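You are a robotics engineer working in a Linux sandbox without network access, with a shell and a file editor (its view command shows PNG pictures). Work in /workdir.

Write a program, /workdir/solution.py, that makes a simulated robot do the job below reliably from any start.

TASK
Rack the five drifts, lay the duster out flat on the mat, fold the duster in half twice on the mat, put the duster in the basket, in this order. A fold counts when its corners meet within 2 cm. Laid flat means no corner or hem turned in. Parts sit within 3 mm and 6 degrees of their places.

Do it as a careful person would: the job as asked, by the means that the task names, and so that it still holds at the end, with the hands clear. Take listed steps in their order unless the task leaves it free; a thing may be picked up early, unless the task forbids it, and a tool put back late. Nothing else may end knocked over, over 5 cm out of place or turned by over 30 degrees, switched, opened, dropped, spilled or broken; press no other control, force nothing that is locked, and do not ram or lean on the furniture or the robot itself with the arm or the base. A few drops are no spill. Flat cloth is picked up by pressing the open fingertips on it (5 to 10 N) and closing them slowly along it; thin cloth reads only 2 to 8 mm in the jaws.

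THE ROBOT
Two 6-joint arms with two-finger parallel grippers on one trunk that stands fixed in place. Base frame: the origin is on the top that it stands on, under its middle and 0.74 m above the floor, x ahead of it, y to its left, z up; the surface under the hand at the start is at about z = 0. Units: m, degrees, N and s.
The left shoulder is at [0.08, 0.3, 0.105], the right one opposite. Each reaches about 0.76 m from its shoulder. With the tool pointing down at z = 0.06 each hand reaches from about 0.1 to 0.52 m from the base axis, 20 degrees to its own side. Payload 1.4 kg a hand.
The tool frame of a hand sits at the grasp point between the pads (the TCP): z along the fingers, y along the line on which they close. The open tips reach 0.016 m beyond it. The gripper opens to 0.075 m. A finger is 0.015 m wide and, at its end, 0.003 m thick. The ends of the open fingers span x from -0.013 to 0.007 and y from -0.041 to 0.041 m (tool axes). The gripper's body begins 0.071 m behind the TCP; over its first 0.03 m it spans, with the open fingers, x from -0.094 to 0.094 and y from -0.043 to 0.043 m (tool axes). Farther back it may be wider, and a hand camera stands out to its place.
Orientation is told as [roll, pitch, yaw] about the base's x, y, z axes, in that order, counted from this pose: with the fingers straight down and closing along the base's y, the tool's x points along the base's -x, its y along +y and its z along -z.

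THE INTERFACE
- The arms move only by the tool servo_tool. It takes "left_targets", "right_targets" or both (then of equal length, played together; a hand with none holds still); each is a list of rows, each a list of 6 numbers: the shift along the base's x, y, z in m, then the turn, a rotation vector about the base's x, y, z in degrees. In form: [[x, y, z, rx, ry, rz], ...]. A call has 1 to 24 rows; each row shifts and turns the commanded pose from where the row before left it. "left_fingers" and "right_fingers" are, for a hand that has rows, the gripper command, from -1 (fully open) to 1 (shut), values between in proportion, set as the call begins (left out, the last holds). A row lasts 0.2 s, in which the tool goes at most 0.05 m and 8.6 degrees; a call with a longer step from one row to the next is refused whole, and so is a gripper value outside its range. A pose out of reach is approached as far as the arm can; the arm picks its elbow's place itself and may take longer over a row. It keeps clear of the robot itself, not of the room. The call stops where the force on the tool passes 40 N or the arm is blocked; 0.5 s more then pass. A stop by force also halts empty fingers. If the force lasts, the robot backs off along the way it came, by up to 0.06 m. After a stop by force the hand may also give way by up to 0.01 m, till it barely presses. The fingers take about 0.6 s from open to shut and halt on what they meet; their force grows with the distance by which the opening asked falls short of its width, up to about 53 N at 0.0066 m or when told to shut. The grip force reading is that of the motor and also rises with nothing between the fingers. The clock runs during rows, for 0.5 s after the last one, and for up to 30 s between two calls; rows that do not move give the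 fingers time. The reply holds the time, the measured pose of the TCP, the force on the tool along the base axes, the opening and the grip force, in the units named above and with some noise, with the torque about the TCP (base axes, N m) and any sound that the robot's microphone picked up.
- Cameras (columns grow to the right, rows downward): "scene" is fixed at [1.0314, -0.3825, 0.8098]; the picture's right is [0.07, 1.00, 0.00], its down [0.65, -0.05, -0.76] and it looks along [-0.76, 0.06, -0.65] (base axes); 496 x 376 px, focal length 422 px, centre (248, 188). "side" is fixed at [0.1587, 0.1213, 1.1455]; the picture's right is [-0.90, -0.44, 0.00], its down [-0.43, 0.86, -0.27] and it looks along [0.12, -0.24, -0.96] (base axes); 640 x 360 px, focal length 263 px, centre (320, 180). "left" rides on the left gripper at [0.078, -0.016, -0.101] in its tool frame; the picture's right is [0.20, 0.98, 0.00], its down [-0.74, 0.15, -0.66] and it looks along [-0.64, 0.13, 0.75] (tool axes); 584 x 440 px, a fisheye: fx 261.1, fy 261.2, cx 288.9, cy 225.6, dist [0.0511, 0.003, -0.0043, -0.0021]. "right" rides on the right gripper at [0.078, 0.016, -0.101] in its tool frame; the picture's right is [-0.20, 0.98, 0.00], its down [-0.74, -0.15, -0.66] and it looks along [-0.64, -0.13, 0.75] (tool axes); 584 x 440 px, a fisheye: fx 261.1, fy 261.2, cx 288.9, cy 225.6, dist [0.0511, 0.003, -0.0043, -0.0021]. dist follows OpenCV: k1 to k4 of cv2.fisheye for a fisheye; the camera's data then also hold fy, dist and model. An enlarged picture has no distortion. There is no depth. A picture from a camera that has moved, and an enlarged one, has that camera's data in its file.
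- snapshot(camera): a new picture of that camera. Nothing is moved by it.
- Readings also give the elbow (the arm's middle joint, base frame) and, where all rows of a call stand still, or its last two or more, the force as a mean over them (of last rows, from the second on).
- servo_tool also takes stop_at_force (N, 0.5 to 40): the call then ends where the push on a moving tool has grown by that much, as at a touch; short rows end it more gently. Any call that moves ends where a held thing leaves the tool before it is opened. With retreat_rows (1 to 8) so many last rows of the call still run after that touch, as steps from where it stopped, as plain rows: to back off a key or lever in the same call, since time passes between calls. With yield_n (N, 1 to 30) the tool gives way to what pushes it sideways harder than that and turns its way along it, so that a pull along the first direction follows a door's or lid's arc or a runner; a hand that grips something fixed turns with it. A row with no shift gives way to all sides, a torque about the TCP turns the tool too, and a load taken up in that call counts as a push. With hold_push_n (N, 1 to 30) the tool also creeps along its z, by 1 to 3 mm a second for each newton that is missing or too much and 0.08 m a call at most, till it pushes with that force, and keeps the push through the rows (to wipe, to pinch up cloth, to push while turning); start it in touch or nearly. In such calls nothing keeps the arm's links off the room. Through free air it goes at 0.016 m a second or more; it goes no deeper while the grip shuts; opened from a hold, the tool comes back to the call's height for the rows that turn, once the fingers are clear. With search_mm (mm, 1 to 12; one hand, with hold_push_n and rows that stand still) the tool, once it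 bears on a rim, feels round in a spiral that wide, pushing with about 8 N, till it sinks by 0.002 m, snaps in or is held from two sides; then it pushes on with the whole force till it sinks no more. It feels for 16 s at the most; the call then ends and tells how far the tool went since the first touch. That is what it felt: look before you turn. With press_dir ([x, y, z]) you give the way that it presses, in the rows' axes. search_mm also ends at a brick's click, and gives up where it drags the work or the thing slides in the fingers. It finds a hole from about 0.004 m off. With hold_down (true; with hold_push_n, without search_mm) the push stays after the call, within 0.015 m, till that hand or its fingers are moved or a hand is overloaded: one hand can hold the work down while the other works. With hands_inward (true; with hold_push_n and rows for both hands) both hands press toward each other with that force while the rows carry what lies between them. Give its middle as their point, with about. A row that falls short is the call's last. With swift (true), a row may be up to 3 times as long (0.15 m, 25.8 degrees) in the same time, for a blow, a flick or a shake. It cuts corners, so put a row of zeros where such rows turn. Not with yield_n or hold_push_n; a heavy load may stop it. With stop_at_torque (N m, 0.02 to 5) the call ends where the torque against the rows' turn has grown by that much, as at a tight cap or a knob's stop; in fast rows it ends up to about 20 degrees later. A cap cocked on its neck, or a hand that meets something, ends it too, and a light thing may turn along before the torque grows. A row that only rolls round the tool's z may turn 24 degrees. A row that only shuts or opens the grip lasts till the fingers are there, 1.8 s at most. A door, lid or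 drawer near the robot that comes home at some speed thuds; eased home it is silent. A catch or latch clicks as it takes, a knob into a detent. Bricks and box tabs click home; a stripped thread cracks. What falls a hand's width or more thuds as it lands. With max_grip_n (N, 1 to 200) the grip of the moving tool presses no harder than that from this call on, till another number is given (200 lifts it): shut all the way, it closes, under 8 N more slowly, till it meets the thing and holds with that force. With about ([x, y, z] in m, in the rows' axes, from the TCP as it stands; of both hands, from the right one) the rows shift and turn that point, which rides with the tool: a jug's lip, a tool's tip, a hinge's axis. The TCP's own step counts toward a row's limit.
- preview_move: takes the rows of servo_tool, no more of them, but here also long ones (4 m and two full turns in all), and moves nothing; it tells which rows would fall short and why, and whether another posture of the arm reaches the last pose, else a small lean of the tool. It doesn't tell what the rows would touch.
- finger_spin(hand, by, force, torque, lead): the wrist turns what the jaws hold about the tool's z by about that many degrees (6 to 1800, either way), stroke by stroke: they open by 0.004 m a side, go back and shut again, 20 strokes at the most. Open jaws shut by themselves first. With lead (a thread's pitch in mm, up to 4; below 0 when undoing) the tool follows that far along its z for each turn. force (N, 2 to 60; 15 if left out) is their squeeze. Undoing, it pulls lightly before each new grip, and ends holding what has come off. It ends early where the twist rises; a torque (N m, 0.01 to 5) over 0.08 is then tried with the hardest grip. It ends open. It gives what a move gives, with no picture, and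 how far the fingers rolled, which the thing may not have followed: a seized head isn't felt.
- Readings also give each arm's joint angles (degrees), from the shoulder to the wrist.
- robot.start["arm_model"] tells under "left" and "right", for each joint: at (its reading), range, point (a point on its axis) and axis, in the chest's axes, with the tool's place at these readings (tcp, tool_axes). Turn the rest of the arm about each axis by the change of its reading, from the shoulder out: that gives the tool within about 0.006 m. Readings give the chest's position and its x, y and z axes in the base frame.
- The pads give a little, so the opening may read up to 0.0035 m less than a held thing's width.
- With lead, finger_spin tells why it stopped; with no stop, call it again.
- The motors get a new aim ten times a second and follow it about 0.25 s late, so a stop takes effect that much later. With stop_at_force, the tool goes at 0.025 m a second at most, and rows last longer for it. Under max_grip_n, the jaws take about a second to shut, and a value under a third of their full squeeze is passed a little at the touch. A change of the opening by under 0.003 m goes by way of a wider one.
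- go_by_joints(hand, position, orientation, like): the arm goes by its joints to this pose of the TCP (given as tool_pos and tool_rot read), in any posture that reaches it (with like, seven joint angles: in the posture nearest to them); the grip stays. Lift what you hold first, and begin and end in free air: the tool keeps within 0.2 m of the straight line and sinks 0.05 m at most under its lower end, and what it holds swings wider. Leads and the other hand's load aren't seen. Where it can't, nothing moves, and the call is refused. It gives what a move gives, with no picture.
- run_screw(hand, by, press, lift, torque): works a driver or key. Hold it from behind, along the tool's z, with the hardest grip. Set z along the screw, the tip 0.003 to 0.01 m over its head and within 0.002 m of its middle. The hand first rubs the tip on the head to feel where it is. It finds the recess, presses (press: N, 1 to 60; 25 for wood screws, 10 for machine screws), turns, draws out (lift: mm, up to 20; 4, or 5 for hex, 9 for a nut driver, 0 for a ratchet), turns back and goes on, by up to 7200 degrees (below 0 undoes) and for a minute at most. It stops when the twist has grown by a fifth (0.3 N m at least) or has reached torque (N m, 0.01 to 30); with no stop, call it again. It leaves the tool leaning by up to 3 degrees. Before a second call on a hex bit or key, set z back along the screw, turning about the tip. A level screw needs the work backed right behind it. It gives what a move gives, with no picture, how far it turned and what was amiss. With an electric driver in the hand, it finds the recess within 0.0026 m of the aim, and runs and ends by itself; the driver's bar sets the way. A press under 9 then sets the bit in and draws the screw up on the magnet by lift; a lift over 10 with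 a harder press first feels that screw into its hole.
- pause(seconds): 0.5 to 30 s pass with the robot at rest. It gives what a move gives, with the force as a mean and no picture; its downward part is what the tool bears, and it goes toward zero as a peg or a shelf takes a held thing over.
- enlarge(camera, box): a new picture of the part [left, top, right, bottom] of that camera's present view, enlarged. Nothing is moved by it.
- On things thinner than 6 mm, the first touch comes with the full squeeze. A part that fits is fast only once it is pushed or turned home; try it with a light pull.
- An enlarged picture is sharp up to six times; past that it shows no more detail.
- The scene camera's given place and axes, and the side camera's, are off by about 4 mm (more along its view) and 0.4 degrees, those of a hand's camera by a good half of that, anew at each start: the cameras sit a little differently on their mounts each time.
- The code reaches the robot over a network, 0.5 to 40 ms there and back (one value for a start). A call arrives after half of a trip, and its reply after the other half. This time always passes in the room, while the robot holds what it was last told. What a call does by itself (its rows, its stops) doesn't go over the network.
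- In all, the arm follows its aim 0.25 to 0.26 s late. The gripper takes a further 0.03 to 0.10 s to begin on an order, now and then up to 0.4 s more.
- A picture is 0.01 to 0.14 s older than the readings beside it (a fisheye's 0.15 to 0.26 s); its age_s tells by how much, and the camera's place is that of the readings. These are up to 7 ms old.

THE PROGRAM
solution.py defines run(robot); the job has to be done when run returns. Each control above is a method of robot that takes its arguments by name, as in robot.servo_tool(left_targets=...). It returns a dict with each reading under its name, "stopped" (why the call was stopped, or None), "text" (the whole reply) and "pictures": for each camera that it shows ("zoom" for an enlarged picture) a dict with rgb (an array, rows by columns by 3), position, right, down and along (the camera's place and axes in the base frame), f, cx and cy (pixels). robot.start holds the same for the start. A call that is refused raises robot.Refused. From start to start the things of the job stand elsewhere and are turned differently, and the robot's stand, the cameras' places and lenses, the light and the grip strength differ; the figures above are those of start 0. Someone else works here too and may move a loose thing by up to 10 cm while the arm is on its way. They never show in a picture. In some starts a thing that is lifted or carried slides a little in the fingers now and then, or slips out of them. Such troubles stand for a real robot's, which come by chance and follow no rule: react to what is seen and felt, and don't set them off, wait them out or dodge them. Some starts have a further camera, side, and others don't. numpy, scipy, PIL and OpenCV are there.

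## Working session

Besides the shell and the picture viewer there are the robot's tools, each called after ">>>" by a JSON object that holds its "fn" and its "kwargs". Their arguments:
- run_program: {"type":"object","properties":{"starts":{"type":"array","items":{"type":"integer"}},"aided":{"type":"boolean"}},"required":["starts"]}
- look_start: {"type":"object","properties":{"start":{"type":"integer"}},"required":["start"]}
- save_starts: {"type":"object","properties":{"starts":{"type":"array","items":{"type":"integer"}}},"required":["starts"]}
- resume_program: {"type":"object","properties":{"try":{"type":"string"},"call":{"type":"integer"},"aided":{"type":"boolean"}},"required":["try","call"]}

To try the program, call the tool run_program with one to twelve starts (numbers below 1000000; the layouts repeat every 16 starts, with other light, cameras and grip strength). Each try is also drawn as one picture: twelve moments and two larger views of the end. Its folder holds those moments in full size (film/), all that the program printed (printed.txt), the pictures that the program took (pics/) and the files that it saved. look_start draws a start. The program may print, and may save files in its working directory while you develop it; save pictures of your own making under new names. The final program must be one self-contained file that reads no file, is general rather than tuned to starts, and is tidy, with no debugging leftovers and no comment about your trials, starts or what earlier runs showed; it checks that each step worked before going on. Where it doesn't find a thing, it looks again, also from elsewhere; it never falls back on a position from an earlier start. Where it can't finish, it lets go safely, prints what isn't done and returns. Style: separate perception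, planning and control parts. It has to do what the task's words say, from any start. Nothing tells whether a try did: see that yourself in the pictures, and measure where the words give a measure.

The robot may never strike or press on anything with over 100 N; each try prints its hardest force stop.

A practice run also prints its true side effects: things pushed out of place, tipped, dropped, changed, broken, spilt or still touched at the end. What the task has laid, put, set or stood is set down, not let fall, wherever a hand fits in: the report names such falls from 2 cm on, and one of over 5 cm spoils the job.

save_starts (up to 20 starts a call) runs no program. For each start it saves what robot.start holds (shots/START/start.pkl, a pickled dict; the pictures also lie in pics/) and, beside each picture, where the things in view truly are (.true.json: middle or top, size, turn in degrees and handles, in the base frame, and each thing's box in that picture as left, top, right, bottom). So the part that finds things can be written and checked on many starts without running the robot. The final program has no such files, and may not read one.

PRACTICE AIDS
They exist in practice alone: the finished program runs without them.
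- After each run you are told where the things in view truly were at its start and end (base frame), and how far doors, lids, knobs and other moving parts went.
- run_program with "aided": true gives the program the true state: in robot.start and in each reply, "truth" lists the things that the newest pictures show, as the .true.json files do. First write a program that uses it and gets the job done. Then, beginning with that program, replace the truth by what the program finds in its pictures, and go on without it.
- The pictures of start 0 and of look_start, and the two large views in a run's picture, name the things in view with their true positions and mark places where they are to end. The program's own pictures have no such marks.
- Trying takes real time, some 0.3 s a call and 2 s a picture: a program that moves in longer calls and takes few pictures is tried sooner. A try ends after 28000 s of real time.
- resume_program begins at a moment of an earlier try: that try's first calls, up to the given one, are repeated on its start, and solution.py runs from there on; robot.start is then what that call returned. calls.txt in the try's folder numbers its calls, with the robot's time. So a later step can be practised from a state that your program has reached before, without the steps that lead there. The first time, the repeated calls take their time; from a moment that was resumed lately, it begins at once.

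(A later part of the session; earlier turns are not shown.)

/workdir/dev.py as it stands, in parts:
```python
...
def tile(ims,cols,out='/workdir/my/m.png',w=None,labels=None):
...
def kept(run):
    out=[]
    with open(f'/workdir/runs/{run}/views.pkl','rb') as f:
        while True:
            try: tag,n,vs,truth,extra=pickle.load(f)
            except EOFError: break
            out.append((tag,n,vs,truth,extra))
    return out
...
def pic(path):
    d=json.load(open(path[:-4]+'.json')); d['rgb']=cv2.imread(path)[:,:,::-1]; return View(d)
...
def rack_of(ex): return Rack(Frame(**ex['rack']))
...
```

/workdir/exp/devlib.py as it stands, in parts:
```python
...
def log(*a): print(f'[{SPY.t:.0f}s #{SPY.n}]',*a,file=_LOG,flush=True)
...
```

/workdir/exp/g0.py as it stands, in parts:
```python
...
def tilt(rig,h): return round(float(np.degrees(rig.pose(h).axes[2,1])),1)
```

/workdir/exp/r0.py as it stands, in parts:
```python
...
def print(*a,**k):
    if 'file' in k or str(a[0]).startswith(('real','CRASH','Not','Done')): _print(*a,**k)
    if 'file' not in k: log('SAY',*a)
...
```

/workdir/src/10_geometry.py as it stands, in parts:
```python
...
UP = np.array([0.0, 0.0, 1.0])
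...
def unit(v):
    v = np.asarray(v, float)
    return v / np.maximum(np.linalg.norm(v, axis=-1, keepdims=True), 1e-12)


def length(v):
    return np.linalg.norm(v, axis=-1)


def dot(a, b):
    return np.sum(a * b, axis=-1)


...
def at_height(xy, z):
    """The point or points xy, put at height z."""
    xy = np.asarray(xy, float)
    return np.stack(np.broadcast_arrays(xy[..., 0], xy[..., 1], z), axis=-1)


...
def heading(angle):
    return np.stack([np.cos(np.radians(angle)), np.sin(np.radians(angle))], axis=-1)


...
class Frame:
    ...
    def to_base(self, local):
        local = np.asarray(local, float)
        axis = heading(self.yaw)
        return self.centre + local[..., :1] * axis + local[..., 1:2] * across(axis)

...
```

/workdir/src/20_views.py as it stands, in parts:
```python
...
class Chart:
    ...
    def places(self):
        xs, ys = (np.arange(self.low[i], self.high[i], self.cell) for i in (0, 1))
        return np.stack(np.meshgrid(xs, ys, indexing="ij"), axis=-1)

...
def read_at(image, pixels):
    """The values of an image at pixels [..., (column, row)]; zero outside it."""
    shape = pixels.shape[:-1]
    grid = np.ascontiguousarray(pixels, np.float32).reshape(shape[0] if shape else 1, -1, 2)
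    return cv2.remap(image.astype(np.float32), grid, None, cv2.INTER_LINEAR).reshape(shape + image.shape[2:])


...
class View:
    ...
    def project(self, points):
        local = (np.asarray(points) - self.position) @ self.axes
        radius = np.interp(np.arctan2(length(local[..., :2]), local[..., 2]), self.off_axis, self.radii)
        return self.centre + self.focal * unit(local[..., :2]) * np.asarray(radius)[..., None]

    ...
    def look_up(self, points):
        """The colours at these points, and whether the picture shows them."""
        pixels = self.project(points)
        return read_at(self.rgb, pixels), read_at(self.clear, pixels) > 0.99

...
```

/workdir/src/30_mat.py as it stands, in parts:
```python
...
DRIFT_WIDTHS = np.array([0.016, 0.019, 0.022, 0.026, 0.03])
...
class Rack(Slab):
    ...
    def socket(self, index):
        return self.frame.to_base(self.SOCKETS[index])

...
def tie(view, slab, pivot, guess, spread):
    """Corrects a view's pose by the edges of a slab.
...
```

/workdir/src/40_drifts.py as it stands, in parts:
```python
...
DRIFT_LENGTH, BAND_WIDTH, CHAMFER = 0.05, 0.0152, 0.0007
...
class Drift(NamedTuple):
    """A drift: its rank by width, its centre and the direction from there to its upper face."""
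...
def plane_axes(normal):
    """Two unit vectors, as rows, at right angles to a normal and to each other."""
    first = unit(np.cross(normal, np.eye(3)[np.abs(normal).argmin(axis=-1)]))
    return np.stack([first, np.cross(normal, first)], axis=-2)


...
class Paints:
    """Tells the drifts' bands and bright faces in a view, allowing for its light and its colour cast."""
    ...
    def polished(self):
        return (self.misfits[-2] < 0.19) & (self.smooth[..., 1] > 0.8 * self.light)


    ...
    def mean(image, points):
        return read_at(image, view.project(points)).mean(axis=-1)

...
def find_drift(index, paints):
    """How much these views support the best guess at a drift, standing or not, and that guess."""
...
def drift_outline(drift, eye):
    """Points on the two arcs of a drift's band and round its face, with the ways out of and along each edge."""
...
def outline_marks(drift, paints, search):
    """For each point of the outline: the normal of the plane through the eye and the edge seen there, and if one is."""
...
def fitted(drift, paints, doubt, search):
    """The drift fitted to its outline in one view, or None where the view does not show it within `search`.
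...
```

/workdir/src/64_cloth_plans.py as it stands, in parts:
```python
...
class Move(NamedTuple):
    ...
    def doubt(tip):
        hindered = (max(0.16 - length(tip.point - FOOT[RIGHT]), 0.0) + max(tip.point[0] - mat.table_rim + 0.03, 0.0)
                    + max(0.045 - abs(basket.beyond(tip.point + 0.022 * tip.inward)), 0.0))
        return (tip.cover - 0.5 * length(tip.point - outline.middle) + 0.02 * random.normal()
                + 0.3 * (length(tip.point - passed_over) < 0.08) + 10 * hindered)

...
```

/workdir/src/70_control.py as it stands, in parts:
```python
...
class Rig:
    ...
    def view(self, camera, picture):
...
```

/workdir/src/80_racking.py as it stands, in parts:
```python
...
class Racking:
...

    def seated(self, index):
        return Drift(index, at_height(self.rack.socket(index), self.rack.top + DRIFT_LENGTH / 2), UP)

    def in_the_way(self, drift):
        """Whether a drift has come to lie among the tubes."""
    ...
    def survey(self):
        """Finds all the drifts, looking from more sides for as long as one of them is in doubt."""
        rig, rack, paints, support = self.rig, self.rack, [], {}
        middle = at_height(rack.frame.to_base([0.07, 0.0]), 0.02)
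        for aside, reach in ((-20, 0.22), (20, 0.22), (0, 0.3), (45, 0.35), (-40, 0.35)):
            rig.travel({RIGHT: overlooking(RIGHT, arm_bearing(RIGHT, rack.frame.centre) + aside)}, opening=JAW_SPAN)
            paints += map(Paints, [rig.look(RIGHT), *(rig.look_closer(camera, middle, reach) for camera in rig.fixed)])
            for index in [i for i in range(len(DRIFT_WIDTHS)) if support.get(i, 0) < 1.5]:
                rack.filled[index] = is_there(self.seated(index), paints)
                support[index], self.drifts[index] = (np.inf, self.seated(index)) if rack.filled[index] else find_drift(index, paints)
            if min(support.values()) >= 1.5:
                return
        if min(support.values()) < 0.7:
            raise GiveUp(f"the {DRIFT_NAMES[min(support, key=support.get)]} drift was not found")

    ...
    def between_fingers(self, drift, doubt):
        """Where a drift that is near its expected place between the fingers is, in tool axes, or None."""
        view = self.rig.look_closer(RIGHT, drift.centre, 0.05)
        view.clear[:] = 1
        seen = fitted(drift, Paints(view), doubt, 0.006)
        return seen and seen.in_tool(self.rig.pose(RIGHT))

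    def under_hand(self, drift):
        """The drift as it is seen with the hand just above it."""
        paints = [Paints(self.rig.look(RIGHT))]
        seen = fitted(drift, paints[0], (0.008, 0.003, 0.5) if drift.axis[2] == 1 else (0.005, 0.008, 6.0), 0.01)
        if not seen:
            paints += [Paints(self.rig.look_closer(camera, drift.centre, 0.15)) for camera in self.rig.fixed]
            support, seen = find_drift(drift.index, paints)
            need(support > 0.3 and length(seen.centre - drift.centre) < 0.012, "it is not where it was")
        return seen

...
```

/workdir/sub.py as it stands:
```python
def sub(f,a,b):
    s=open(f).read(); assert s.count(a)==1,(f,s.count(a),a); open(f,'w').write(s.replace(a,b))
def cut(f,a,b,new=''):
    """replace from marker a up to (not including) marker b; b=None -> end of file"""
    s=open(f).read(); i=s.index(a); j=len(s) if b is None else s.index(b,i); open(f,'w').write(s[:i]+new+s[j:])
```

```bash
cd /workdir && sed -n 60,202p src/40_drifts.py; ls runs/055_start115/pics | sed -n 150,200p | tr '\n' ' '; python3 - <<'F'
import glob,re,numpy as np
Z=[]
for r in sorted(glob.glob('runs/0[345][5-7]_*')):
    try: L=open(r+'/log.txt').read().split('\n')
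    except: continue
    for a,b in zip(L,L[1:]):
        if 'DOWN' in a and 'SURVEY' in b:
            v=eval(re.search(r'DOWN (\[.*?\])',a)[1])
            if abs(v[0])<10: Z.append(v[2])
Z=np.array(Z); print(len(Z),np.histogram(Z,np.arange(2,19)))
F
```

```text
        self.light, self.cast = table[1], 0.7 * (tint(table) - tint(TABLE_COLOUR))
        self.smooth = cv2.GaussianBlur(view.rgb, (0, 0), 0.7)
        tints = (tint(self.smooth) - self.cast).astype(np.float32)
        self.misfits = np.array([np.hypot(tints[..., 0] - a, tints[..., 1] - b) for a, b in [*BAND_TINTS, *OTHER_TINTS]])

    def band(self, index):
        """For each pixel, from 0 to 1, how much it looks like this drift's band."""
        return np.clip(0.5 + (np.delete(self.misfits, index, axis=0).min(axis=0) - self.misfits[index]) / 0.4, 0, 1)

    def polished(self):
        return (self.misfits[-2] < 0.19) & (self.smooth[..., 1] > 0.8 * self.light)


def mantle(drift, eye, angles, heights):
    """Points of a drift's side, by their angle from the line that faces the eye, and the outward normals there."""
    side = unit(np.cross(drift.axis, eye - drift.centre))[..., None, :]
    axis = drift.axis[..., None, :]
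    cos, sin = column(heading(angles).T)
    normals = cos * np.cross(side, axis) + sin * side
    return drift.centre[..., None, :] + drift.radius * normals + column(heights) * axis, normals


def agreement(drifts, view, band, polished):
    """How well each of many guesses at one drift agrees with the maps of a view; about 1 for a full match."""
    def mean(image, points):
        return read_at(image, view.project(points)).mean(axis=-1)

    angles, heights, _ = box_points((-55, -18, 18, 55), (-1, 1), (0,)).T
    on, off = (mantle(drifts, view.position, angles, share * BAND_WIDTH * heights)[0] for share in (0.3, 0.75))
    flanks, outward = mantle(drifts, view.position, np.array([-90, 90]), np.zeros(2))
    rim, spokes = mantle(drifts, view.position, np.arange(0, 360, 45), np.full(8, DRIFT_LENGTH / 2))
    facing = dot(unit(view.position - drifts.centre), drifts.axis)
    banded = mean(band, on) - 0.7 * mean(band, off) - 0.4 * mean(band, flanks + 0.003 * outward)
    bright = mean(polished, rim - 0.002 * spokes) - mean(polished, rim + 0.003 * spokes)
    return np.minimum(3 * (1 - facing ** 2), 1) * banded + np.clip(2 * facing, 0, 0.5) * bright


def band_rays(view, band):
    """Rays through the largest patches of a band's colour."""
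    count, _, stats, middles = cv2.connectedComponentsWithStats((band > 0.6).astype(np.uint8))
    return view.rays(middles[sorted(range(1, count), key=lambda i: -stats[i, cv2.CC_STAT_AREA])[:6]])


def likelihood(drifts):
    """A small bonus for guesses at a drift that stands or lies as it would when left alone."""
    height, upness = drifts.centre[:, 2], drifts.axis[:, 2]
    stands = (upness > 0.998) & (np.abs(height - DRIFT_LENGTH / 2 - 0.004) < 0.006)
    lies = (upness < 0.1) & (np.abs(height - drifts.radius - 0.002) < 0.005)
    return 0.25 * stands + 0.1 * lies - 2.0 * height - (np.abs(height - 0.033) > 0.036 - drifts.radius)


def at_rest(drift):
    """The drift set exactly on its foot or its side, if it nearly stands or lies on the table."""
    if drift.axis[2] > 0.97 and drift.centre[2] < DRIFT_LENGTH / 2 + 0.004:
        return Drift(drift.index, at_height(drift.centre, DRIFT_LENGTH / 2), UP)
    if drift.axis[2] < 0.25 and drift.centre[2] < drift.radius + 0.004:
        return Drift(drift.index, at_height(drift.centre, drift.radius), unit(at_height(drift.axis, 0.0)))
    return drift


def find_drift(index, paints):
    """How much these views support the best guess at a drift, standing or not, and that guess."""
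    maps = [(paint.view, paint.band(index) * paint.view.clear, paint.polished() * paint.view.clear) for paint in paints]
    rays = [(view.position, ray) for view, band, _ in maps for ray in band_rays(view, band)]
    centres = [at_height(meet_level(eye, ray, z) + 0.35 * DRIFT_WIDTHS[index] * unit(ray[:2]), z)
               for eye, ray in rays for z in np.arange(0.009, 0.055, 0.004)]
    centres = [centre for centre in centres if length(centre[:2] - FOOT[RIGHT]) < 0.8]
    if not centres:
        return 0.0, None
    axes = np.vstack([UP, at_height(heading(np.arange(0, 180, 20)), 0.0), unit(at_height(heading(np.arange(0, 360, 45)), 1.0))])
    guesses = Drift(index, np.repeat(centres, len(axes), axis=0), np.tile(axes, (len(centres), 1)))
    random = np.random.default_rng(0)
    for spread in (1.0, 0.6, 0.4, 0.2, 0.0):
        scores = sum(agreement(guesses, *view_maps) for view_maps in maps) + likelihood(guesses)
        best = np.repeat(np.argsort(-scores)[:4 + int(30 * spread)], 60)
        steps = spread * random.normal(size=(2, len(best), 3)) * (random.random((2, len(best), 1)) < [[[0.9]], [[0.4]]])
        axes = unit(guesses.axis[best] + 0.25 * steps[1])
        guesses = Drift(index, guesses.centre[best] + 0.004 * steps[0], np.where(axes[:, 2:] < 0, -axes, axes))
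    return scores.max(), at_rest(Drift(index, guesses.centre[0], guesses.axis[0]))


def drift_outline(drift, eye):
    """Points on the two arcs of a drift's band and round its face, with the ways out of and along each edge."""
    angles, heights, _ = box_points(np.linspace(-55, 55, ARC_POINTS // 2), (-1, 1), (0,)).T
    arcs, normals = mantle(drift, eye, angles, BAND_WIDTH / 2 * heights)
    rim, spokes = mantle(drift, eye, np.linspace(60, 300, FACE_POINTS), np.full(FACE_POINTS, DRIFT_LENGTH / 2))
    return (np.vstack([arcs, rim - CHAMFER * spokes]), np.vstack([column(heights) * drift.axis, spokes]),
            np.cross(drift.axis, np.vstack([normals, spokes])))


def outline_marks(drift, paints, search):
    """For each point of the outline: the normal of the plane through the eye and the edge seen there, and if one is."""
    view = paints.view
    points, outward, along = drift_outline(drift, view.position)
    step = max(0.0002, 0.4 * length(drift.centre - view.position) / view.focal[0])
    offsets = np.arange(-search - 6 * step, search + 6 * step, step)
    sideways = unit(np.cross(points - view.position, along))
    sideways *= column(np.sign(dot(sideways, outward)))
    pixels = view.project(points[:, None] + column(offsets) * sideways[:, None])
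    rgb = read_at(view.rgb, pixels)
    likeness = np.vstack([-read_at(paints.misfits[drift.index], pixels[:ARC_POINTS]),
                          np.log(rgb[ARC_POINTS:].min(axis=-1) / paints.light + 0.01) - 0.3])
    inner, outer = np.roll(likeness, 6, axis=1), np.roll(likeness, -6, axis=1)
    fits = (inner - outer > 0.15) & (inner > -0.55) & (read_at(view.clear, pixels) > 0.99)
    fits[:, :6] = fits[:, -6:] = False
    offset, strength = peak_offsets(fits * length(ndimage.gaussian_filter1d(rgb, 1.5, axis=1, order=1)), offsets)
    strength[ARC_POINTS:] *= unit(view.position - drift.head) @ drift.axis > 0.2
    return unit(np.cross(points + column(offset) * sideways - view.position, along)), strength > 1.0


def fitted(drift, paints, doubt, search):
    """The drift fitted to its outline in one view, or None where the view does not show it within `search`.

    `doubt` tells how far off the given drift may be: across its axis, along it, and in tilt.
    """
    eye, plane = paints.view.position, plane_axes(drift.axis)
    blur = max(0.0003, 0.7 * length(drift.centre - eye) / paints.view.focal[0])

    def changed(x):
        return Drift(drift.index, drift.centre + doubt[0] * x[:2] @ plane + doubt[1] * x[2] * drift.axis,
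                     unit(drift.axis + np.radians(doubt[2]) * x[3:] @ plane))

    def misfit(x):
        gaps = dot(drift_outline(changed(x), eye)[0] - eye, normals)[seen] / blur
        return np.append(gaps / (1 + (gaps / scale) ** 2) ** 0.4, x)

    x = np.zeros(5)
    for reach, scale in ((search, 3.0), (0.003, 2.0), (0.0012, 1.0)):
        normals, seen = outline_marks(changed(x), paints, reach)
        x = least_squares(misfit, x).x
    return changed(x) if np.sum(np.abs(misfit(x)[:-5]) < 1) > 0.3 * len(seen) else None


def is_there(drift, paints):
    """Whether half or more of the views that show its place show the drift there."""
    votes = []
    for paint in paints:
        if paint.view.look_up(drift_outline(drift, paint.view.position)[0])[1].mean() > 0.7:
            seen = fitted(drift, paint, (0.0007, 0.004, 1.0), 0.004)
            face = drift.head + at_height(0.6 * drift.radius * heading(np.arange(0, 360, 30)), 0.0)
            votes.append(seen is not None and length(seen.head - drift.head) < 0.0035
                         and read_at(paint.polished(), paint.view.project(face)).mean() > 0.6)
    return 2 * sum(votes) >= max(len(votes), 1)
191_zoom.png 194_zoom.json 194_zoom.png 196_zoom.json 196_zoom.png 197_zoom.json 197_zoom.png 198_left.json 198_left.png 199_right.json 199_right.png 200_scene.json 200_scene.png 201_side.json 201_side.png 205_right.json 205_right.png 206_zoom.json 206_zoom.png 223_zoom.json 223_zoom.png 224_zoom.json 224_zoom.png 225_left.json 225_left.png 226_right.json 226_right.png 227_scene.json 227_scene.png 228_side.json 228_side.png 231_right.json 231_right.png 232_zoom.json 232_zoom.png 250_zoom.json 250_zoom.png 251_zoom.json 251_zoom.png 252_left.json 252_left.png 253_right.json 253_right.png 254_scene.json 254_scene.png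 255_side.json 255_side.png 258_right.json 258_right.png 259_zoom.json 259_zoom.png 233 (array([ 0,  0,  1,  0,  7, 24, 42, 51, 46, 28, 16,  8,  6,  3,  1,  0]), array([ 2,  3,  4,  5,  6,  7,  8,  9, 10, 11, 12, 13, 14, 15, 16, 17, 18]))
```

```bash
cd /workdir && sed -n 1,58p src/40_drifts.py | grep -v '^$'; grep -n "^def tie" -A30 src/30_mat.py; ls runs/055_start115/pics | grep -E "^16[0-9].*png"; python3 - <<'F'
from dev import *
run='055_start115'
ex=kept(run)[0][4]; rack=rack_of(ex); rack.filled[:]=True
I=[]
for f in sorted(glob.glob(f'runs/{run}/pics/16[4-7]*.png')):
    v=pic(f); tie(v,rack,v.position,np.zeros(6),np.diag(np.repeat([0.008,3.0 if 'right' in f else 1.1],3)**2)); P=Paints(v)
    for i in range(5):
        d=Drift(i,at_height(rack.socket(i),rack.top+0.025),UP)
        s=fitted(d,P,(0.0007,0.004,1.0),0.004); s2=fitted(d,P,(0.0007,0.006,2.0),0.008)
        print(f[-13:],i,s and (1000*(s.head-d.head)).round(1),s2 and (1000*(s2.head-d.head)).round(1))
    c=v.project(at_height(rack.frame.centre,0.03)); r=int(np.ptp(v.project(at_height(rack.frame.centre+0.11*heading(np.arange(0,360,30)),0.03)),axis=0).max()/2)
    k=500/(2*r); im=cv2.warpAffine(v.rgb,np.array([[k,0,-k*(c[0]-r)],[0,k,-k*(c[1]-r)]]),(500,500),flags=cv2.INTER_CUBIC)
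    for p in (v.project(drift_outline(d,v.position)[0])-c+r)*k: cv2.circle(im,tuple(p.round().astype(int).tolist()),1,(255,0,255),-1)
    I.append(im)
tile(I,3)
F
```

```text
# ======================================================================================
# Perception: the drifts
# ======================================================================================
DRIFT_LENGTH, BAND_WIDTH, CHAMFER = 0.05, 0.0152, 0.0007
ARC_POINTS, FACE_POINTS = 22, 16
DRIFT_NAMES = ("red", "purple", "blue", "green", "orange")
BAND_TINTS = np.array([[0.9, -0.28], [0.18, 0.45], [-0.6, 0.37], [-0.74, -0.65], [0.55, -0.95]])
OTHER_TINTS = np.array([[0.24, -0.35], [0.36, -0.56], [0.22, -1.15], [0.2, -0.85], [-0.35, -0.22], [0.0, 0.0], [-0.1, 0.1]])
class Drift(NamedTuple):
    """A drift: its rank by width, its centre and the direction from there to its upper face."""
    index: int
    centre: np.ndarray
    axis: np.ndarray
    @property
    def radius(self):
        return DRIFT_WIDTHS[self.index] / 2
    @property
    def head(self):
        return self.centre + DRIFT_LENGTH / 2 * self.axis
    @property
    def foot(self):
        return self.centre - DRIFT_LENGTH / 2 * self.axis
    def end_for_end(self):
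        return self._replace(axis=-self.axis)
    def in_tool(self, pose):
        return Drift(self.index, pose.to_local(self.centre), self.axis @ pose.axes)
    def in_base(self, pose):
        return Drift(self.index, pose.at(self.centre), pose.axes @ self.axis)
def plane_axes(normal):
    """Two unit vectors, as rows, at right angles to a normal and to each other."""
    first = unit(np.cross(normal, np.eye(3)[np.abs(normal).argmin(axis=-1)]))
    return np.stack([first, np.cross(normal, first)], axis=-2)
def tint(rgb):
    """The logarithms of red and of blue against green."""
    return np.log((rgb[..., ::2] + 6.0) / (rgb[..., 1:2] + 6.0))
class Paints:
    """Tells the drifts' bands and bright faces in a view, allowing for its light and its colour cast."""
    def __init__(self, view):
        self.view = view
        rgb = view.rgb[::4, ::4]
161:def tie(view, slab, pivot, guess, spread):
162-    """Corrects a view's pose by the edges of a slab.
163-
164-    The correction is a step about `pivot`, expected to be `guess` with the covariance `spread`.
165-    Returns the step found and its covariance.
166-    """
167-    as_read = copy.copy(view)
168-    root = np.linalg.cholesky(spread)
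169-    x, doubt = np.zeros(6), np.eye(6)
170-    rounds = ((0.045, 5.0), (0.014, 2.0), (FINE_SEARCH, 1.0))
171-    for search, scale in rounds[0 if np.diag(spread)[3:].max() > 1.0 else 1:]:
172-        view.position, view.axes = as_read.camera_after(guess + root @ x, pivot)
173-        pixels, points, normals = slab.edge_marks(view, search)
174-        if len(pixels) < 8:
175-            x, doubt = np.zeros(6), np.eye(6)
176-            break
177-        rays = view.rays(pixels) @ view.axes
178-        along, outward = (view.project(points + at_height(0.001 * way, 0.0)) - view.project(points)
179-                          for way in (across(normals), normals))
180-        weight = 2000 * np.minimum(np.abs(dot(outward, across(unit(along)))), 1.0)
181-
182-        def misfit(x):
183-            position, axes = as_read.camera_after(guess + root @ x, pivot)
184-            gaps = weight * edge_gaps(position, rays @ axes.T, points, normals)
185-            return np.append(np.sign(gaps) * scale * np.sqrt(np.log1p((gaps / scale) ** 2)), x)
186-
187-        fit = least_squares(misfit, x, method="lm", max_nfev=150)
188-        x, doubt = fit.x, np.linalg.inv(0.25 * fit.jac.T @ fit.jac + 0.75 * np.eye(6))
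189-    view.position, view.axes = as_read.camera_after(guess + root @ x, pivot)
190-    return guess + root @ x, root @ doubt @ root.T
191-
165_right.png
166_zoom.png
168_right.png
169_zoom.png
165_right.png 0 None None
165_right.png 1 None None
165_right.png 2 None None
165_right.png 3 None None
165_right.png 4 None None
/166_zoom.png 0 None None
/166_zoom.png 1 None None
/166_zoom.png 2 None None
/166_zoom.png 3 None None
/166_zoom.png 4 None None
```

View /workdir/my/m.png

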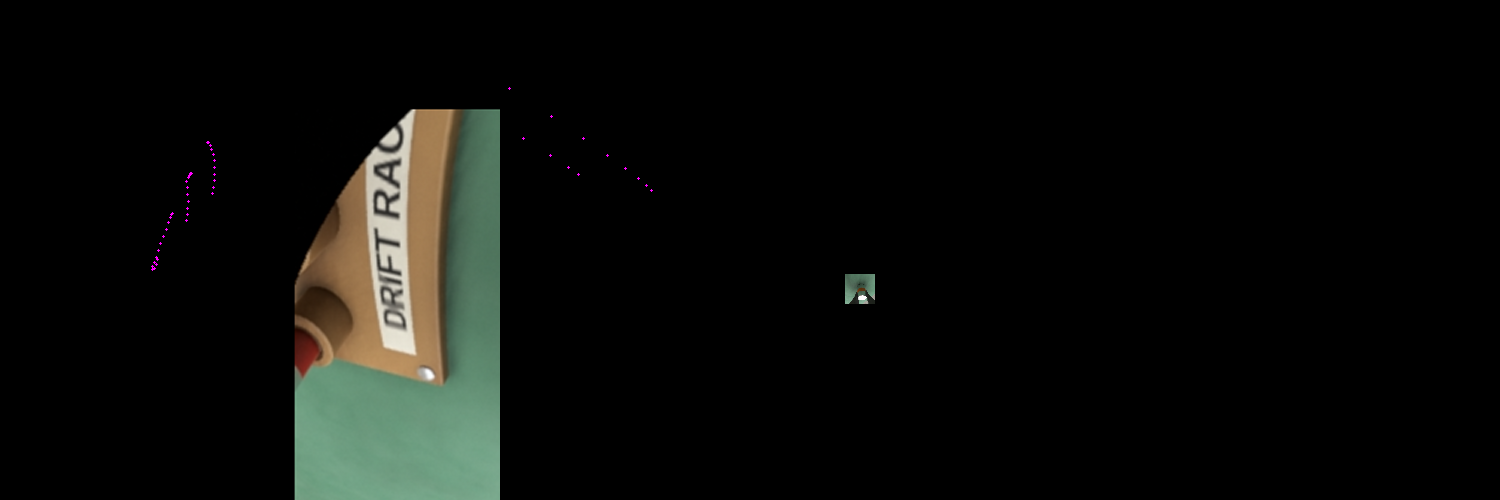

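```bash
cd /workdir && ls runs/055_start115/pics | grep -E "^1[89][0-9].*png" | tr '\n' ' '; python3 - <<'F'
from dev import *
run='055_start115'
ex=kept(run)[0][4]; rack=rack_of(ex); rack.filled[:]=True
I=[]
for f in [f for f in sorted(glob.glob(f'runs/{run}/pics/*.png')) if 189<=int(f.split('/')[-1][:3])<=191]:
    v=pic(f); tie(v,rack,v.position,np.zeros(6),np.diag(np.repeat([0.008,3.0 if 'right' in f else 1.1],3)**2)); P=Paints(v)
    for i in range(5):
        d=Drift(i,at_height(rack.socket(i),rack.top+0.025),UP)
        s=fitted(d,P,(0.0007,0.004,1.0),0.004); s2=fitted(d,P,(0.0007,0.006,2.0),0.008)
        print(f[-13:],i,s and (1000*(s.head-d.head)).round(1),s2 and (1000*(s2.head-d.head)).round(1))
    c=v.project(at_height(rack.frame.centre,0.03)); r=int(np.ptp(v.project(at_height(rack.frame.centre+0.11*heading(np.arange(0,360,30)),0.03)),axis=0).max()/2)
    k=500/(2*r); im=cv2.warpAffine(v.rgb,np.array([[k,0,-k*(c[0]-r)],[0,k,-k*(c[1]-r)]]),(500,500),flags=cv2.INTER_CUBIC)
    for p in (v.project(drift_outline(d,v.position)[0])-c+r)*k: cv2.circle(im,tuple(p.round().astype(int).tolist()),1,(255,0,255),-1)
    I.append(im)
tile(I,3)
F
```

```text
181_right.png 189_right.png 190_zoom.png 191_zoom.png 194_zoom.png 196_zoom.png 197_zoom.png 198_left.png 199_right.png 189_right.png 0 [ 0.6  0.7 -0. ] [ 0.6  0.7 -0. ]
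189_right.png 1 [ 0.7  0.9 -0.8] [ 0.9  1.  -1. ]
189_right.png 2 [0.5 0.7 2.4] [0.5 1.3 2.1]
189_right.png 3 [0.5 0.7 0.4] [0.6 0.9 0.5]
189_right.png 4 [-0.  -0.5  9.8] [ 0.  -0.8  9.8]
/190_zoom.png 0 [-0.1  0.2 -1.5] [-1.1  0.6 -3.1]
/190_zoom.png 1 [ 0.2  0.2 -0.3] [ 0.1  0.4 -0.6]
/190_zoom.png 2 [ 0.1  0.  -1.5] [ 0.   0.2 -1.8]
/190_zoom.png 3 [-0.  -0.  -0.5] [-0.5  0.3 -1.3]
/190_zoom.png 4 [-1.2 -1.8 -0.4] [-0.9 -2.6  0.7]
/191_zoom.png 0 [ 0.2 -0.1 -1.2] [ 0.4 -0.5 -1.5]
/191_zoom.png 1 [ 0.5  0.3 -2.2] [ 0.6  0.1 -2.4]
/191_zoom.png 2 [ 0.5  0.5 -1.4] [ 0.4  0.8 -1.2]
/191_zoom.png 3 None None
/191_zoom.png 4 None None
```

View /workdir/my/m.png

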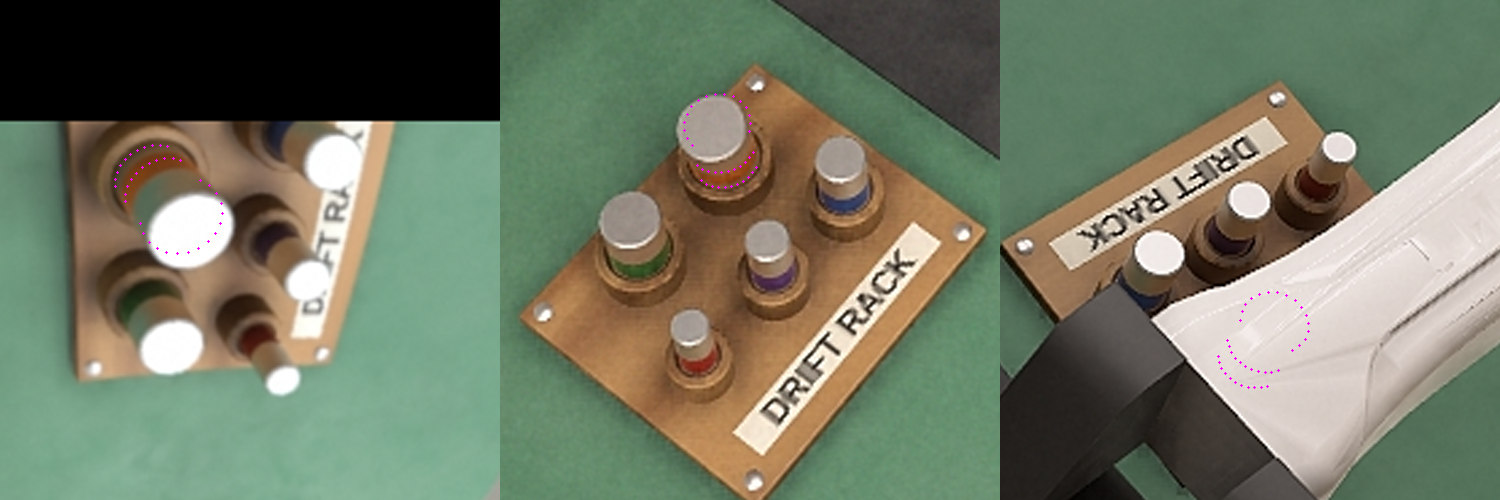

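```bash
cd /workdir && python3 - <<'F'
from sub import *
cut('src/40_drifts.py','def fitted(',None,'''def fitted(drift, paints, doubt, search):
    """The drift fitted to its outline in these views, or None where they do not show it within `search`.

    `doubt` tells how far off the given drift may be: across its axis, along it, and in tilt.
    """
    eyes, plane = np.array([[paint.view.position] for paint in paints]), plane_axes(drift.axis)
    blurs = np.maximum(0.0003, 0.7 * length(drift.centre - eyes) / [paint.view.focal[:1] for paint in paints])

    def changed(x):
        return Drift(drift.index, drift.centre + doubt[0] * x[:2] @ plane + doubt[1] * x[2] * drift.axis,
                     unit(drift.axis + np.radians(doubt[2]) * x[3:] @ plane))

    def misfit(x):
        gaps = (dot(drift_outline_from(changed(x), eyes) - eyes, normals) / blurs)[seen]
        return np.append(gaps / (1 + (gaps / scale) ** 2) ** 0.4, x)

    x = np.zeros(5)
    for reach, scale in ((search, 3.0), (0.003, 2.0), (0.0012, 1.0)):
        normals, seen = map(np.array, zip(*(outline_marks(changed(x), paint, reach) for paint in paints)))
        x = least_squares(misfit, x).x
    return changed(x) if np.sum(np.abs(misfit(x)[:-5]) < 1) > 0.3 * seen.shape[1] else None


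def is_there(drift, paints):
    """Whether the views that show its place show the drift there."""
    paints = [paint for paint in paints if paint.view.look_up(drift_outline(drift, paint.view.position)[0])[1].mean() > 0.7]
    face = drift.head + at_height(0.6 * drift.radius * heading(np.arange(0, 360, 30)), 0.0)
    bright = [read_at(paint.polished(), paint.view.project(face)).mean() > 0.6 for paint in paints]
    seen = 2 * sum(bright) >= max(len(paints), 1) and fitted(drift, paints, (0.001, 0.004, 2.0), 0.006)
    return bool(seen) and length(seen.head - drift.head) < 0.004
'''.replace("dot(drift_outline_from(changed(x), eyes) - eyes, normals)","dot([drift_outline(changed(x), eye)[0] for eye, in eyes] - eyes, normals)"))
sub('src/80_racking.py','fitted(drift, Paints(view), doubt, 0.006)','fitted(drift, [Paints(view)], doubt, 0.006)')
sub('src/80_racking.py','fitted(drift, paints[0], (0.008','fitted(drift, paints, (0.008')
F
cat > /tmp/t.py <<'F'
from dev import *
import re,os
for run in sorted(os.listdir('runs')):
    if run[:3] not in ('055','045'): continue
    ex=kept(run)[0][4]; rack=rack_of(ex); rack.filled[:]=True
    fs=sorted(glob.glob(f'runs/{run}/pics/*.png'),key=lambda f:int(f.split('/')[-1].split('_')[0]))
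    k=next(i for i,f in enumerate(fs) if 'left' in f and '/000' not in f); j=max(i for i in range(k) if 'right' in fs[i])
    nf=1+any('side' in f for f in fs); P=[]
    for f in fs[j:j+1+nf]:
        v=pic(f); tie(v,rack,v.position,np.zeros(6),np.diag(np.repeat([0.008,3.0 if 'right' in f else 1.1],3)**2)); P.append(Paints(v))
    out=[]
    for i in range(5):
        d=Drift(i,at_height(rack.socket(i),rack.top+0.025),UP)
        s=fitted(d,P,(0.001,0.004,2.0),0.006); out.append((s and round(1000*float(length(s.head-d.head)),1),int(is_there(d,P))))
    print(run,out)
F
python3 - < /tmp/t.py
```

```text
045_start100 [(2.0, 1), (3.0, 1), (2.8, 1), (3.4, 1), (4.3, 0)]
045_start101 [(0.3, 1), (0.6, 1), (1.0, 1), (0.7, 1), (1.2, 1)]
045_start102 [(2.0, 1), (1.6, 1), (1.8, 1), (2.4, 1), (2.2, 1)]
045_start103 [(1.5, 1), (2.4, 1), (3.4, 1), (2.4, 1), (3.5, 1)]
045_start104 [(1.3, 1), (1.5, 1), (2.5, 1), (1.4, 1), (2.3, 1)]
045_start105 [(0.3, 1), (0.7, 1), (1.0, 1), (0.5, 1), (0.8, 1)]
045_start94 [(1.1, 1), (0.8, 1), (0.8, 1), (0.1, 1), (1.3, 1)]
045_start95 [(0.5, 1), (1.9, 1), (1.3, 1), (0.8, 1), (2.3, 1)]
045_start96 [(0.3, 1), (0.5, 1), (0.9, 1), (1.0, 1), (1.0, 1)]
045_start97 [(0.9, 1), (1.6, 1), (0.9, 1), (0.4, 1), (1.4, 1)]
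045_start98 [(2.4, 1), (2.5, 1), (3.2, 1), (2.3, 1), (3.0, 1)]
045_start99 [(0.9, 1), (0.9, 1), (0.2, 1), (0.6, 1), (1.0, 1)]
055_start106 [(1.7, 1), (0.5, 1), (1.0, 1), (1.0, 1), (1.4, 1)]
055_start107 [(1.2, 1), (1.3, 1), (1.8, 1), (1.1, 1), (1.8, 1)]
055_start108 [(0.9, 1), (1.7, 1), (1.7, 1), (0.9, 1), (2.1, 1)]
055_start109 [(0.8, 1), (1.0, 1), (1.6, 1), (0.5, 1), (1.4, 1)]
055_start110 [(0.2, 1), (0.8, 1), (1.0, 1), (1.1, 1), (1.0, 1)]
055_start111 [(2.1, 1), (3.0, 1), (3.2, 1), (1.5, 1), (3.1, 1)]
055_start112 [(1.4, 1), (2.0, 1), (1.9, 1), (1.8, 1), (2.7, 1)]
055_start113 [(0.9, 1), (0.8, 1), (0.5, 1), (0.5, 1), (0.5, 1)]
055_start114 [(0.8, 1), (1.3, 1), (1.2, 1), (0.7, 1), (1.5, 1)]
055_start115 [(0.8, 1), (1.4, 1), (1.4, 1), (0.6, 1), (6.1, 0)]
055_start116 [(0.7, 1), (0.6, 1), (0.8, 1), (0.4, 1), (0.5, 1)]
055_start117 [(1.0, 1), (1.5, 1), (1.6, 1), (1.1, 1), (2.0, 1)]
```

```bash
cd /workdir && python3 - <<'F'
from sub import *
cut('src/40_drifts.py','def is_there(',None,'''def head_offset(drift, paints):
    """How far from its place the views show a drift's head; without end if they do not show it there."""
    paints = [paint for paint in paints if paint.view.look_up(drift_outline(drift, paint.view.position)[0])[1].mean() > 0.7]
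    face = drift.head + at_height(0.6 * drift.radius * heading(np.arange(0, 360, 30)), 0.0)
    bright = [read_at(paint.polished(), paint.view.project(face)).mean() > 0.6 for paint in paints]
    seen = 2 * sum(bright) >= max(len(paints), 1) and fitted(drift, paints, (0.001, 0.004, 2.0), 0.006)
    return seen.head - drift.head if seen else np.full(3, np.inf)


def are_there(drifts, paints):
    """Which of these drifts the views show at their places. Once all are about there, each is held against the rest."""
    offsets = np.array([head_offset(drift, paints) for drift in drifts])
    near = length(offsets) < 0.0055
    return length(offsets - np.median(offsets, axis=0)) < 0.0028 if near.all() else near
''')
sub('src/80_racking.py','''            for index in [i for i in range(len(DRIFT_WIDTHS)) if support.get(i, 0) < 1.5]:
                rack.filled[index] = is_there(self.seated(index), paints)
                support[index], self.drifts[index] = (np.inf, self.seated(index)) if rack.filled[index] else find_drift(index, paints)
''','''            for index, filled in enumerate(are_there(seated, paints)):
                if support.get(index, 0) < 1.5:
                    rack.filled[index] = filled
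                    support[index], self.drifts[index] = (np.inf, seated[index]) if filled else find_drift(index, paints)
''')
sub('src/80_racking.py','''    def seated(self, index):
        return Drift(index, at_height(self.rack.socket(index), self.rack.top + DRIFT_LENGTH / 2), UP)

''','')
sub('src/80_racking.py','''        middle = at_height(rack.frame.to_base([0.07, 0.0]), 0.02)
''','''        seated = [Drift(i, at_height(rack.socket(i), rack.top + DRIFT_LENGTH / 2), UP) for i in range(len(DRIFT_WIDTHS))]
        middle = at_height(rack.frame.to_base([0.07, 0.0]), 0.02)
''')
s=open('/tmp/t.py').read()
s=s[:s.index('    out=[]')]+'''    o=np.array([head_offset(Drift(i,at_height(rack.socket(i),rack.top+0.025),UP),P) for i in range(5)]); print(run[-3:],(1000*length(o-np.median(o,axis=0))).max().round(1),end='; ')
'''
open('/tmp/t.py','w').write(s)
F
grep -n "seated" src/*.py | head; python3 - < /tmp/t.py; echo 'def main(robot): racked(robot)' > exp/r1.py; ./mk r0 g0 k0 r1; grep -E "^ *16[0-3] " runs/055_start115/calls.txt | cut -c1-150; grep -B4 -A1 "way was blocked" runs/055_start107/log.txt runs/055_start110/log.txt | cut -c1-260 | head -30
```

```text
src/80_racking.py:74:        seated = [Drift(i, at_height(rack.socket(i), rack.top + DRIFT_LENGTH / 2), UP) for i in range(len(DRIFT_WIDTHS))]
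src/80_racking.py:79:            for index, filled in enumerate(are_there(seated, paints)):
src/80_racking.py:82:                    support[index], self.drifts[index] = (np.inf, seated[index]) if filled else find_drift(index, paints)
100 2.2; 101 1.7; 102 3.6; 103 1.1; 104 0.8; 105 0.7; t94 1.1; t95 1.5; t96 0.6; t97 0.7; t98 0.9; t99 0.8; 106 1.1; 107 0.7; 108 1.9; 109 1.3; 110 0.9; 111 2.3; 112 0.8; 113 0.8; 114 2.0; 115 6.7; 116 0.3; 117 1.0; 160 159.0 s servo_tool
161 160.9 s servo_tool
162 162.3 s servo_tool
163 163.8 s servo_tool
runs/055_start107/log.txt-[408s #339] STATE TRUE [[0.478, -0.366, -0.077], [0.24, -0.415, 0.004], [0.315, -0.139, 0.004], [0.494, -0.112, 0.061]] 0.63 0.069
runs/055_start107/log.txt-[408s #339]   area 0.56 [234.0, 276.0]  open 0.63 [([244.0, -421.7], 0.27), ([470.5, -393.2], 0.3), ([463.0, -166.7], 0.37), ([412.0, -148.7], 0.38), ([325.0, -145.7], 0.3), ([241.0, -282.2], 0.44)]
runs/055_start107/log.txt-[417s #346] STATE TRUE [[0.478, -0.385, -0.078], [0.24, -0.415, 0.004], [0.315, -0.139, 0.004], [0.503, -0.159, -0.056]] 0.59 0.047
runs/055_start107/log.txt-[417s #346]   area 0.57 [232.5, 277.5]  open 0.59 [([247.0, -421.7], 0.28), ([470.5, -396.2], 0.27), ([470.5, -153.2], 0.28), ([394.0, -150.2], 0.43), ([319.0, -144.2], 0.31), ([239.5, -294.2], 0.46)]
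runs/055_start107/log.txt:[421s #349] SAY The duster: the way was blocked.
runs/055_start107/log.txt-[424s #354] STATE TRUE [[0.478, -0.385, -0.078], [0.24, -0.415, 0.004], [0.315, -0.139, 0.004], [0.503, -0.159, -0.056]] 0.59 0.047
runs/055_start107/log.txt-[424s #354]   area 0.57 [232.5, 277.5]  open 0.59 [([247.0, -421.7], 0.28), ([470.5, -396.2], 0.29), ([467.5, -150.2], 0.28), ([395.5, -150.2], 0.43), ([319.0, -144.2], 0.3), ([239.5, -294.2], 0.45)]
runs/055_start107/log.txt:[429s #357] SAY The duster: the way was blocked.
runs/055_start107/log.txt-[432s #362] STATE TRUE [[0.478, -0.385, -0.078], [0.24, -0.415, 0.004], [0.315, -0.139, 0.004], [0.503, -0.159, -0.056]] 0.59 0.047
runs/055_start107/log.txt-[432s #362]   area 0.57 [232.5, 277.5]  open 0.59 [([247.0, -421.7], 0.28), ([470.5, -396.2], 0.28), ([469.0, -150.2], 0.27), ([395.5, -150.2], 0.43), ([317.5, -144.2], 0.3), ([239.5, -294.2], 0.45)]
runs/055_start107/log.txt:[436s #365] SAY The duster: the way was blocked.
runs/055_start107/log.txt-[439s #370] STATE TRUE [[0.478, -0.385, -0.078], [0.24, -0.415, 0.004], [0.315, -0.139, 0.004], [0.503, -0.159, -0.056]] 0.59 0.047
--
runs/055_start110/log.txt-[374s #291] STATE TRUE [[0.236, -0.156, 0.004], [0.497, -0.113, 0.037], [0.485, -0.375, -0.085], [0.26, -0.387, 0.007]] 0.6 0.057
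runs/055_start110/log.txt-[374s #291]   area 0.53 [231.0, 246.0]  open 0.6 [([240.0, -377.7], 0.3), ([460.5, -373.2], 0.28), ([454.5, -143.7], 0.26), ([246.0, -149.7], 0.28), ([225.0, -172.2], 0.34), ([217.5, -253.2], 0.42)]
runs/055_start110/log.txt-[382s #298] STATE TRUE [[0.236, -0.156, 0.004], [0.489, -0.158, -0.037], [0.47, -0.387, -0.082], [0.26, -0.386, 0.008]] 0.57 0.038
runs/055_start110/log.txt-[382s #298]   area 0.54 [228.0, 249.0]  open 0.57 [([213.0, -254.7], 0.45), ([238.5, -376.2], 0.3), ([460.5, -373.2], 0.28), ([460.5, -157.2], 0.25), ([231.0, -148.2], 0.29)]
runs/055_start110/log.txt:[387s #301] SAY The duster: the way was blocked.
runs/055_start110/log.txt-[390s #306] STATE TRUE [[0.236, -0.156, 0.004], [0.489, -0.158, -0.037], [0.47, -0.387, -0.082], [0.26, -0.386, 0.008]] 0.57 0.038
runs/055_start110/log.txt-[390s #306]   area 0.54 [229.5, 249.0]  open 0.57 [([240.0, -377.7], 0.29), ([460.5, -373.2], 0.28), ([460.5, -155.7], 0.23), ([231.0, -148.2], 0.29)]
runs/055_start110/log.txt:[395s #309] SAY The duster: the way was blocked.
runs/055_start110/log.txt-[399s #314] STATE TRUE [[0.236, -0.156, 0.004], [0.489, -0.158, -0.037], [0.47, -0.387, -0.082], [0.26, -0.386, 0.008]] 0.57 0.038
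runs/055_start110/log.txt-[399s #314]   area 0.54 [229.5, 249.0]  open 0.57 [([238.5, -376.2], 0.3), ([460.5, -373.2], 0.28), ([460.5, -154.2], 0.22), ([231.0, -148.2], 0.29)]
runs/055_start110/log.txt:[404s #317] SAY The duster: the way was blocked.
runs/055_start110/log.txt-[407s #322] STATE TRUE [[0.236, -0.156, 0.004], [0.489, -0.158, -0.037], [0.47, -0.387, -0.082], [0.26, -0.386, 0.008]] 0.57 0.038
--
runs/055_start110/log.txt-[529s #396]   press {'right': ([319.9, -149.7, 5.4], 10.1, -0.0)}
runs/055_start110/log.txt-[537s #398]   shut {'right': (0.0026, 8.7)}
runs/055_start110/log.txt-[557s #408] STATE TRUE [[0.449, -0.204, 0.011], [0.213, -0.01, 0.018], [0.37, -0.249, 0.023], [0.239, -0.433, 0.003]] 0.59 0.039
runs/055_start110/log.txt-[557s #408]   area 0.61 [311.0, 316.7] 02:92 open 0.59 [([231.0, -424.2], 0.31), ([439.5, -197.7], 0.29), ([207.0, -1.2], 0.23)]
```

>>> {"fn": "resume_program", "kwargs": {"try": "055_start115", "call": 164, "aided": true}}

```text
start 115: the program ran to its end; ended at 267 s after 108 calls; force stops 0; side effects: none; picture: runs/056_start115/film.png
truly, at the start (base frame, m): red bearing drift middle [0.142, -0.749, 0.025], turned 68.0 degrees; purple bearing drift middle [0.263, -0.545, 0.025], turned 133.0 degrees; blue bearing drift middle [0.328, -0.695, 0.025], turned 106.0 degrees; green bearing drift middle [0.339, -0.584, 0.025], turned 28.0 degrees; orange bearing drift middle [0.39, -0.81, 0.025], turned 121.0 degrees; duster middle [0.247, -0.269, 0.029], its own corners [[0.202, -0.308, 0.004], [0.167, -0.231, 0.004], [0.257, -0.293, 0.075], [0.284, -0.364, 0.004]], 19% lying open; mat top [0.22, -0.3, 0.003], turned 90.0 degrees; cloth basket top [0.209, 0.075, 0.004], turned 82.0 degrees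; basket middle [0.209, 0.075, 0.02], turned 82.0 degrees
truly, at the end (base frame, m): red bearing drift middle [0.227, -0.683, 0.033], turned 77.0 degrees; purple bearing drift middle [0.227, -0.635, 0.033], turned 118.0 degrees; blue bearing drift middle [0.227, -0.587, 0.033], turned 107.0 degrees; green bearing drift middle [0.175, -0.663, 0.033], turned -12.0 degrees; orange bearing drift middle [0.175, -0.607, 0.033], turned 78.0 degrees; duster middle [0.247, -0.269, 0.029], its own corners [[0.202, -0.308, 0.004], [0.167, -0.231, 0.004], [0.257, -0.293, 0.075], [0.284, -0.364, 0.004]], 19% lying open; mat top [0.22, -0.3, 0.003], turned 90.0 degrees; cloth basket top [0.209, 0.075, 0.004], turned 82.0 degrees; basket middle [0.209, 0.075, 0.02], turned 82.0 degrees
real 105 cpu 9
```

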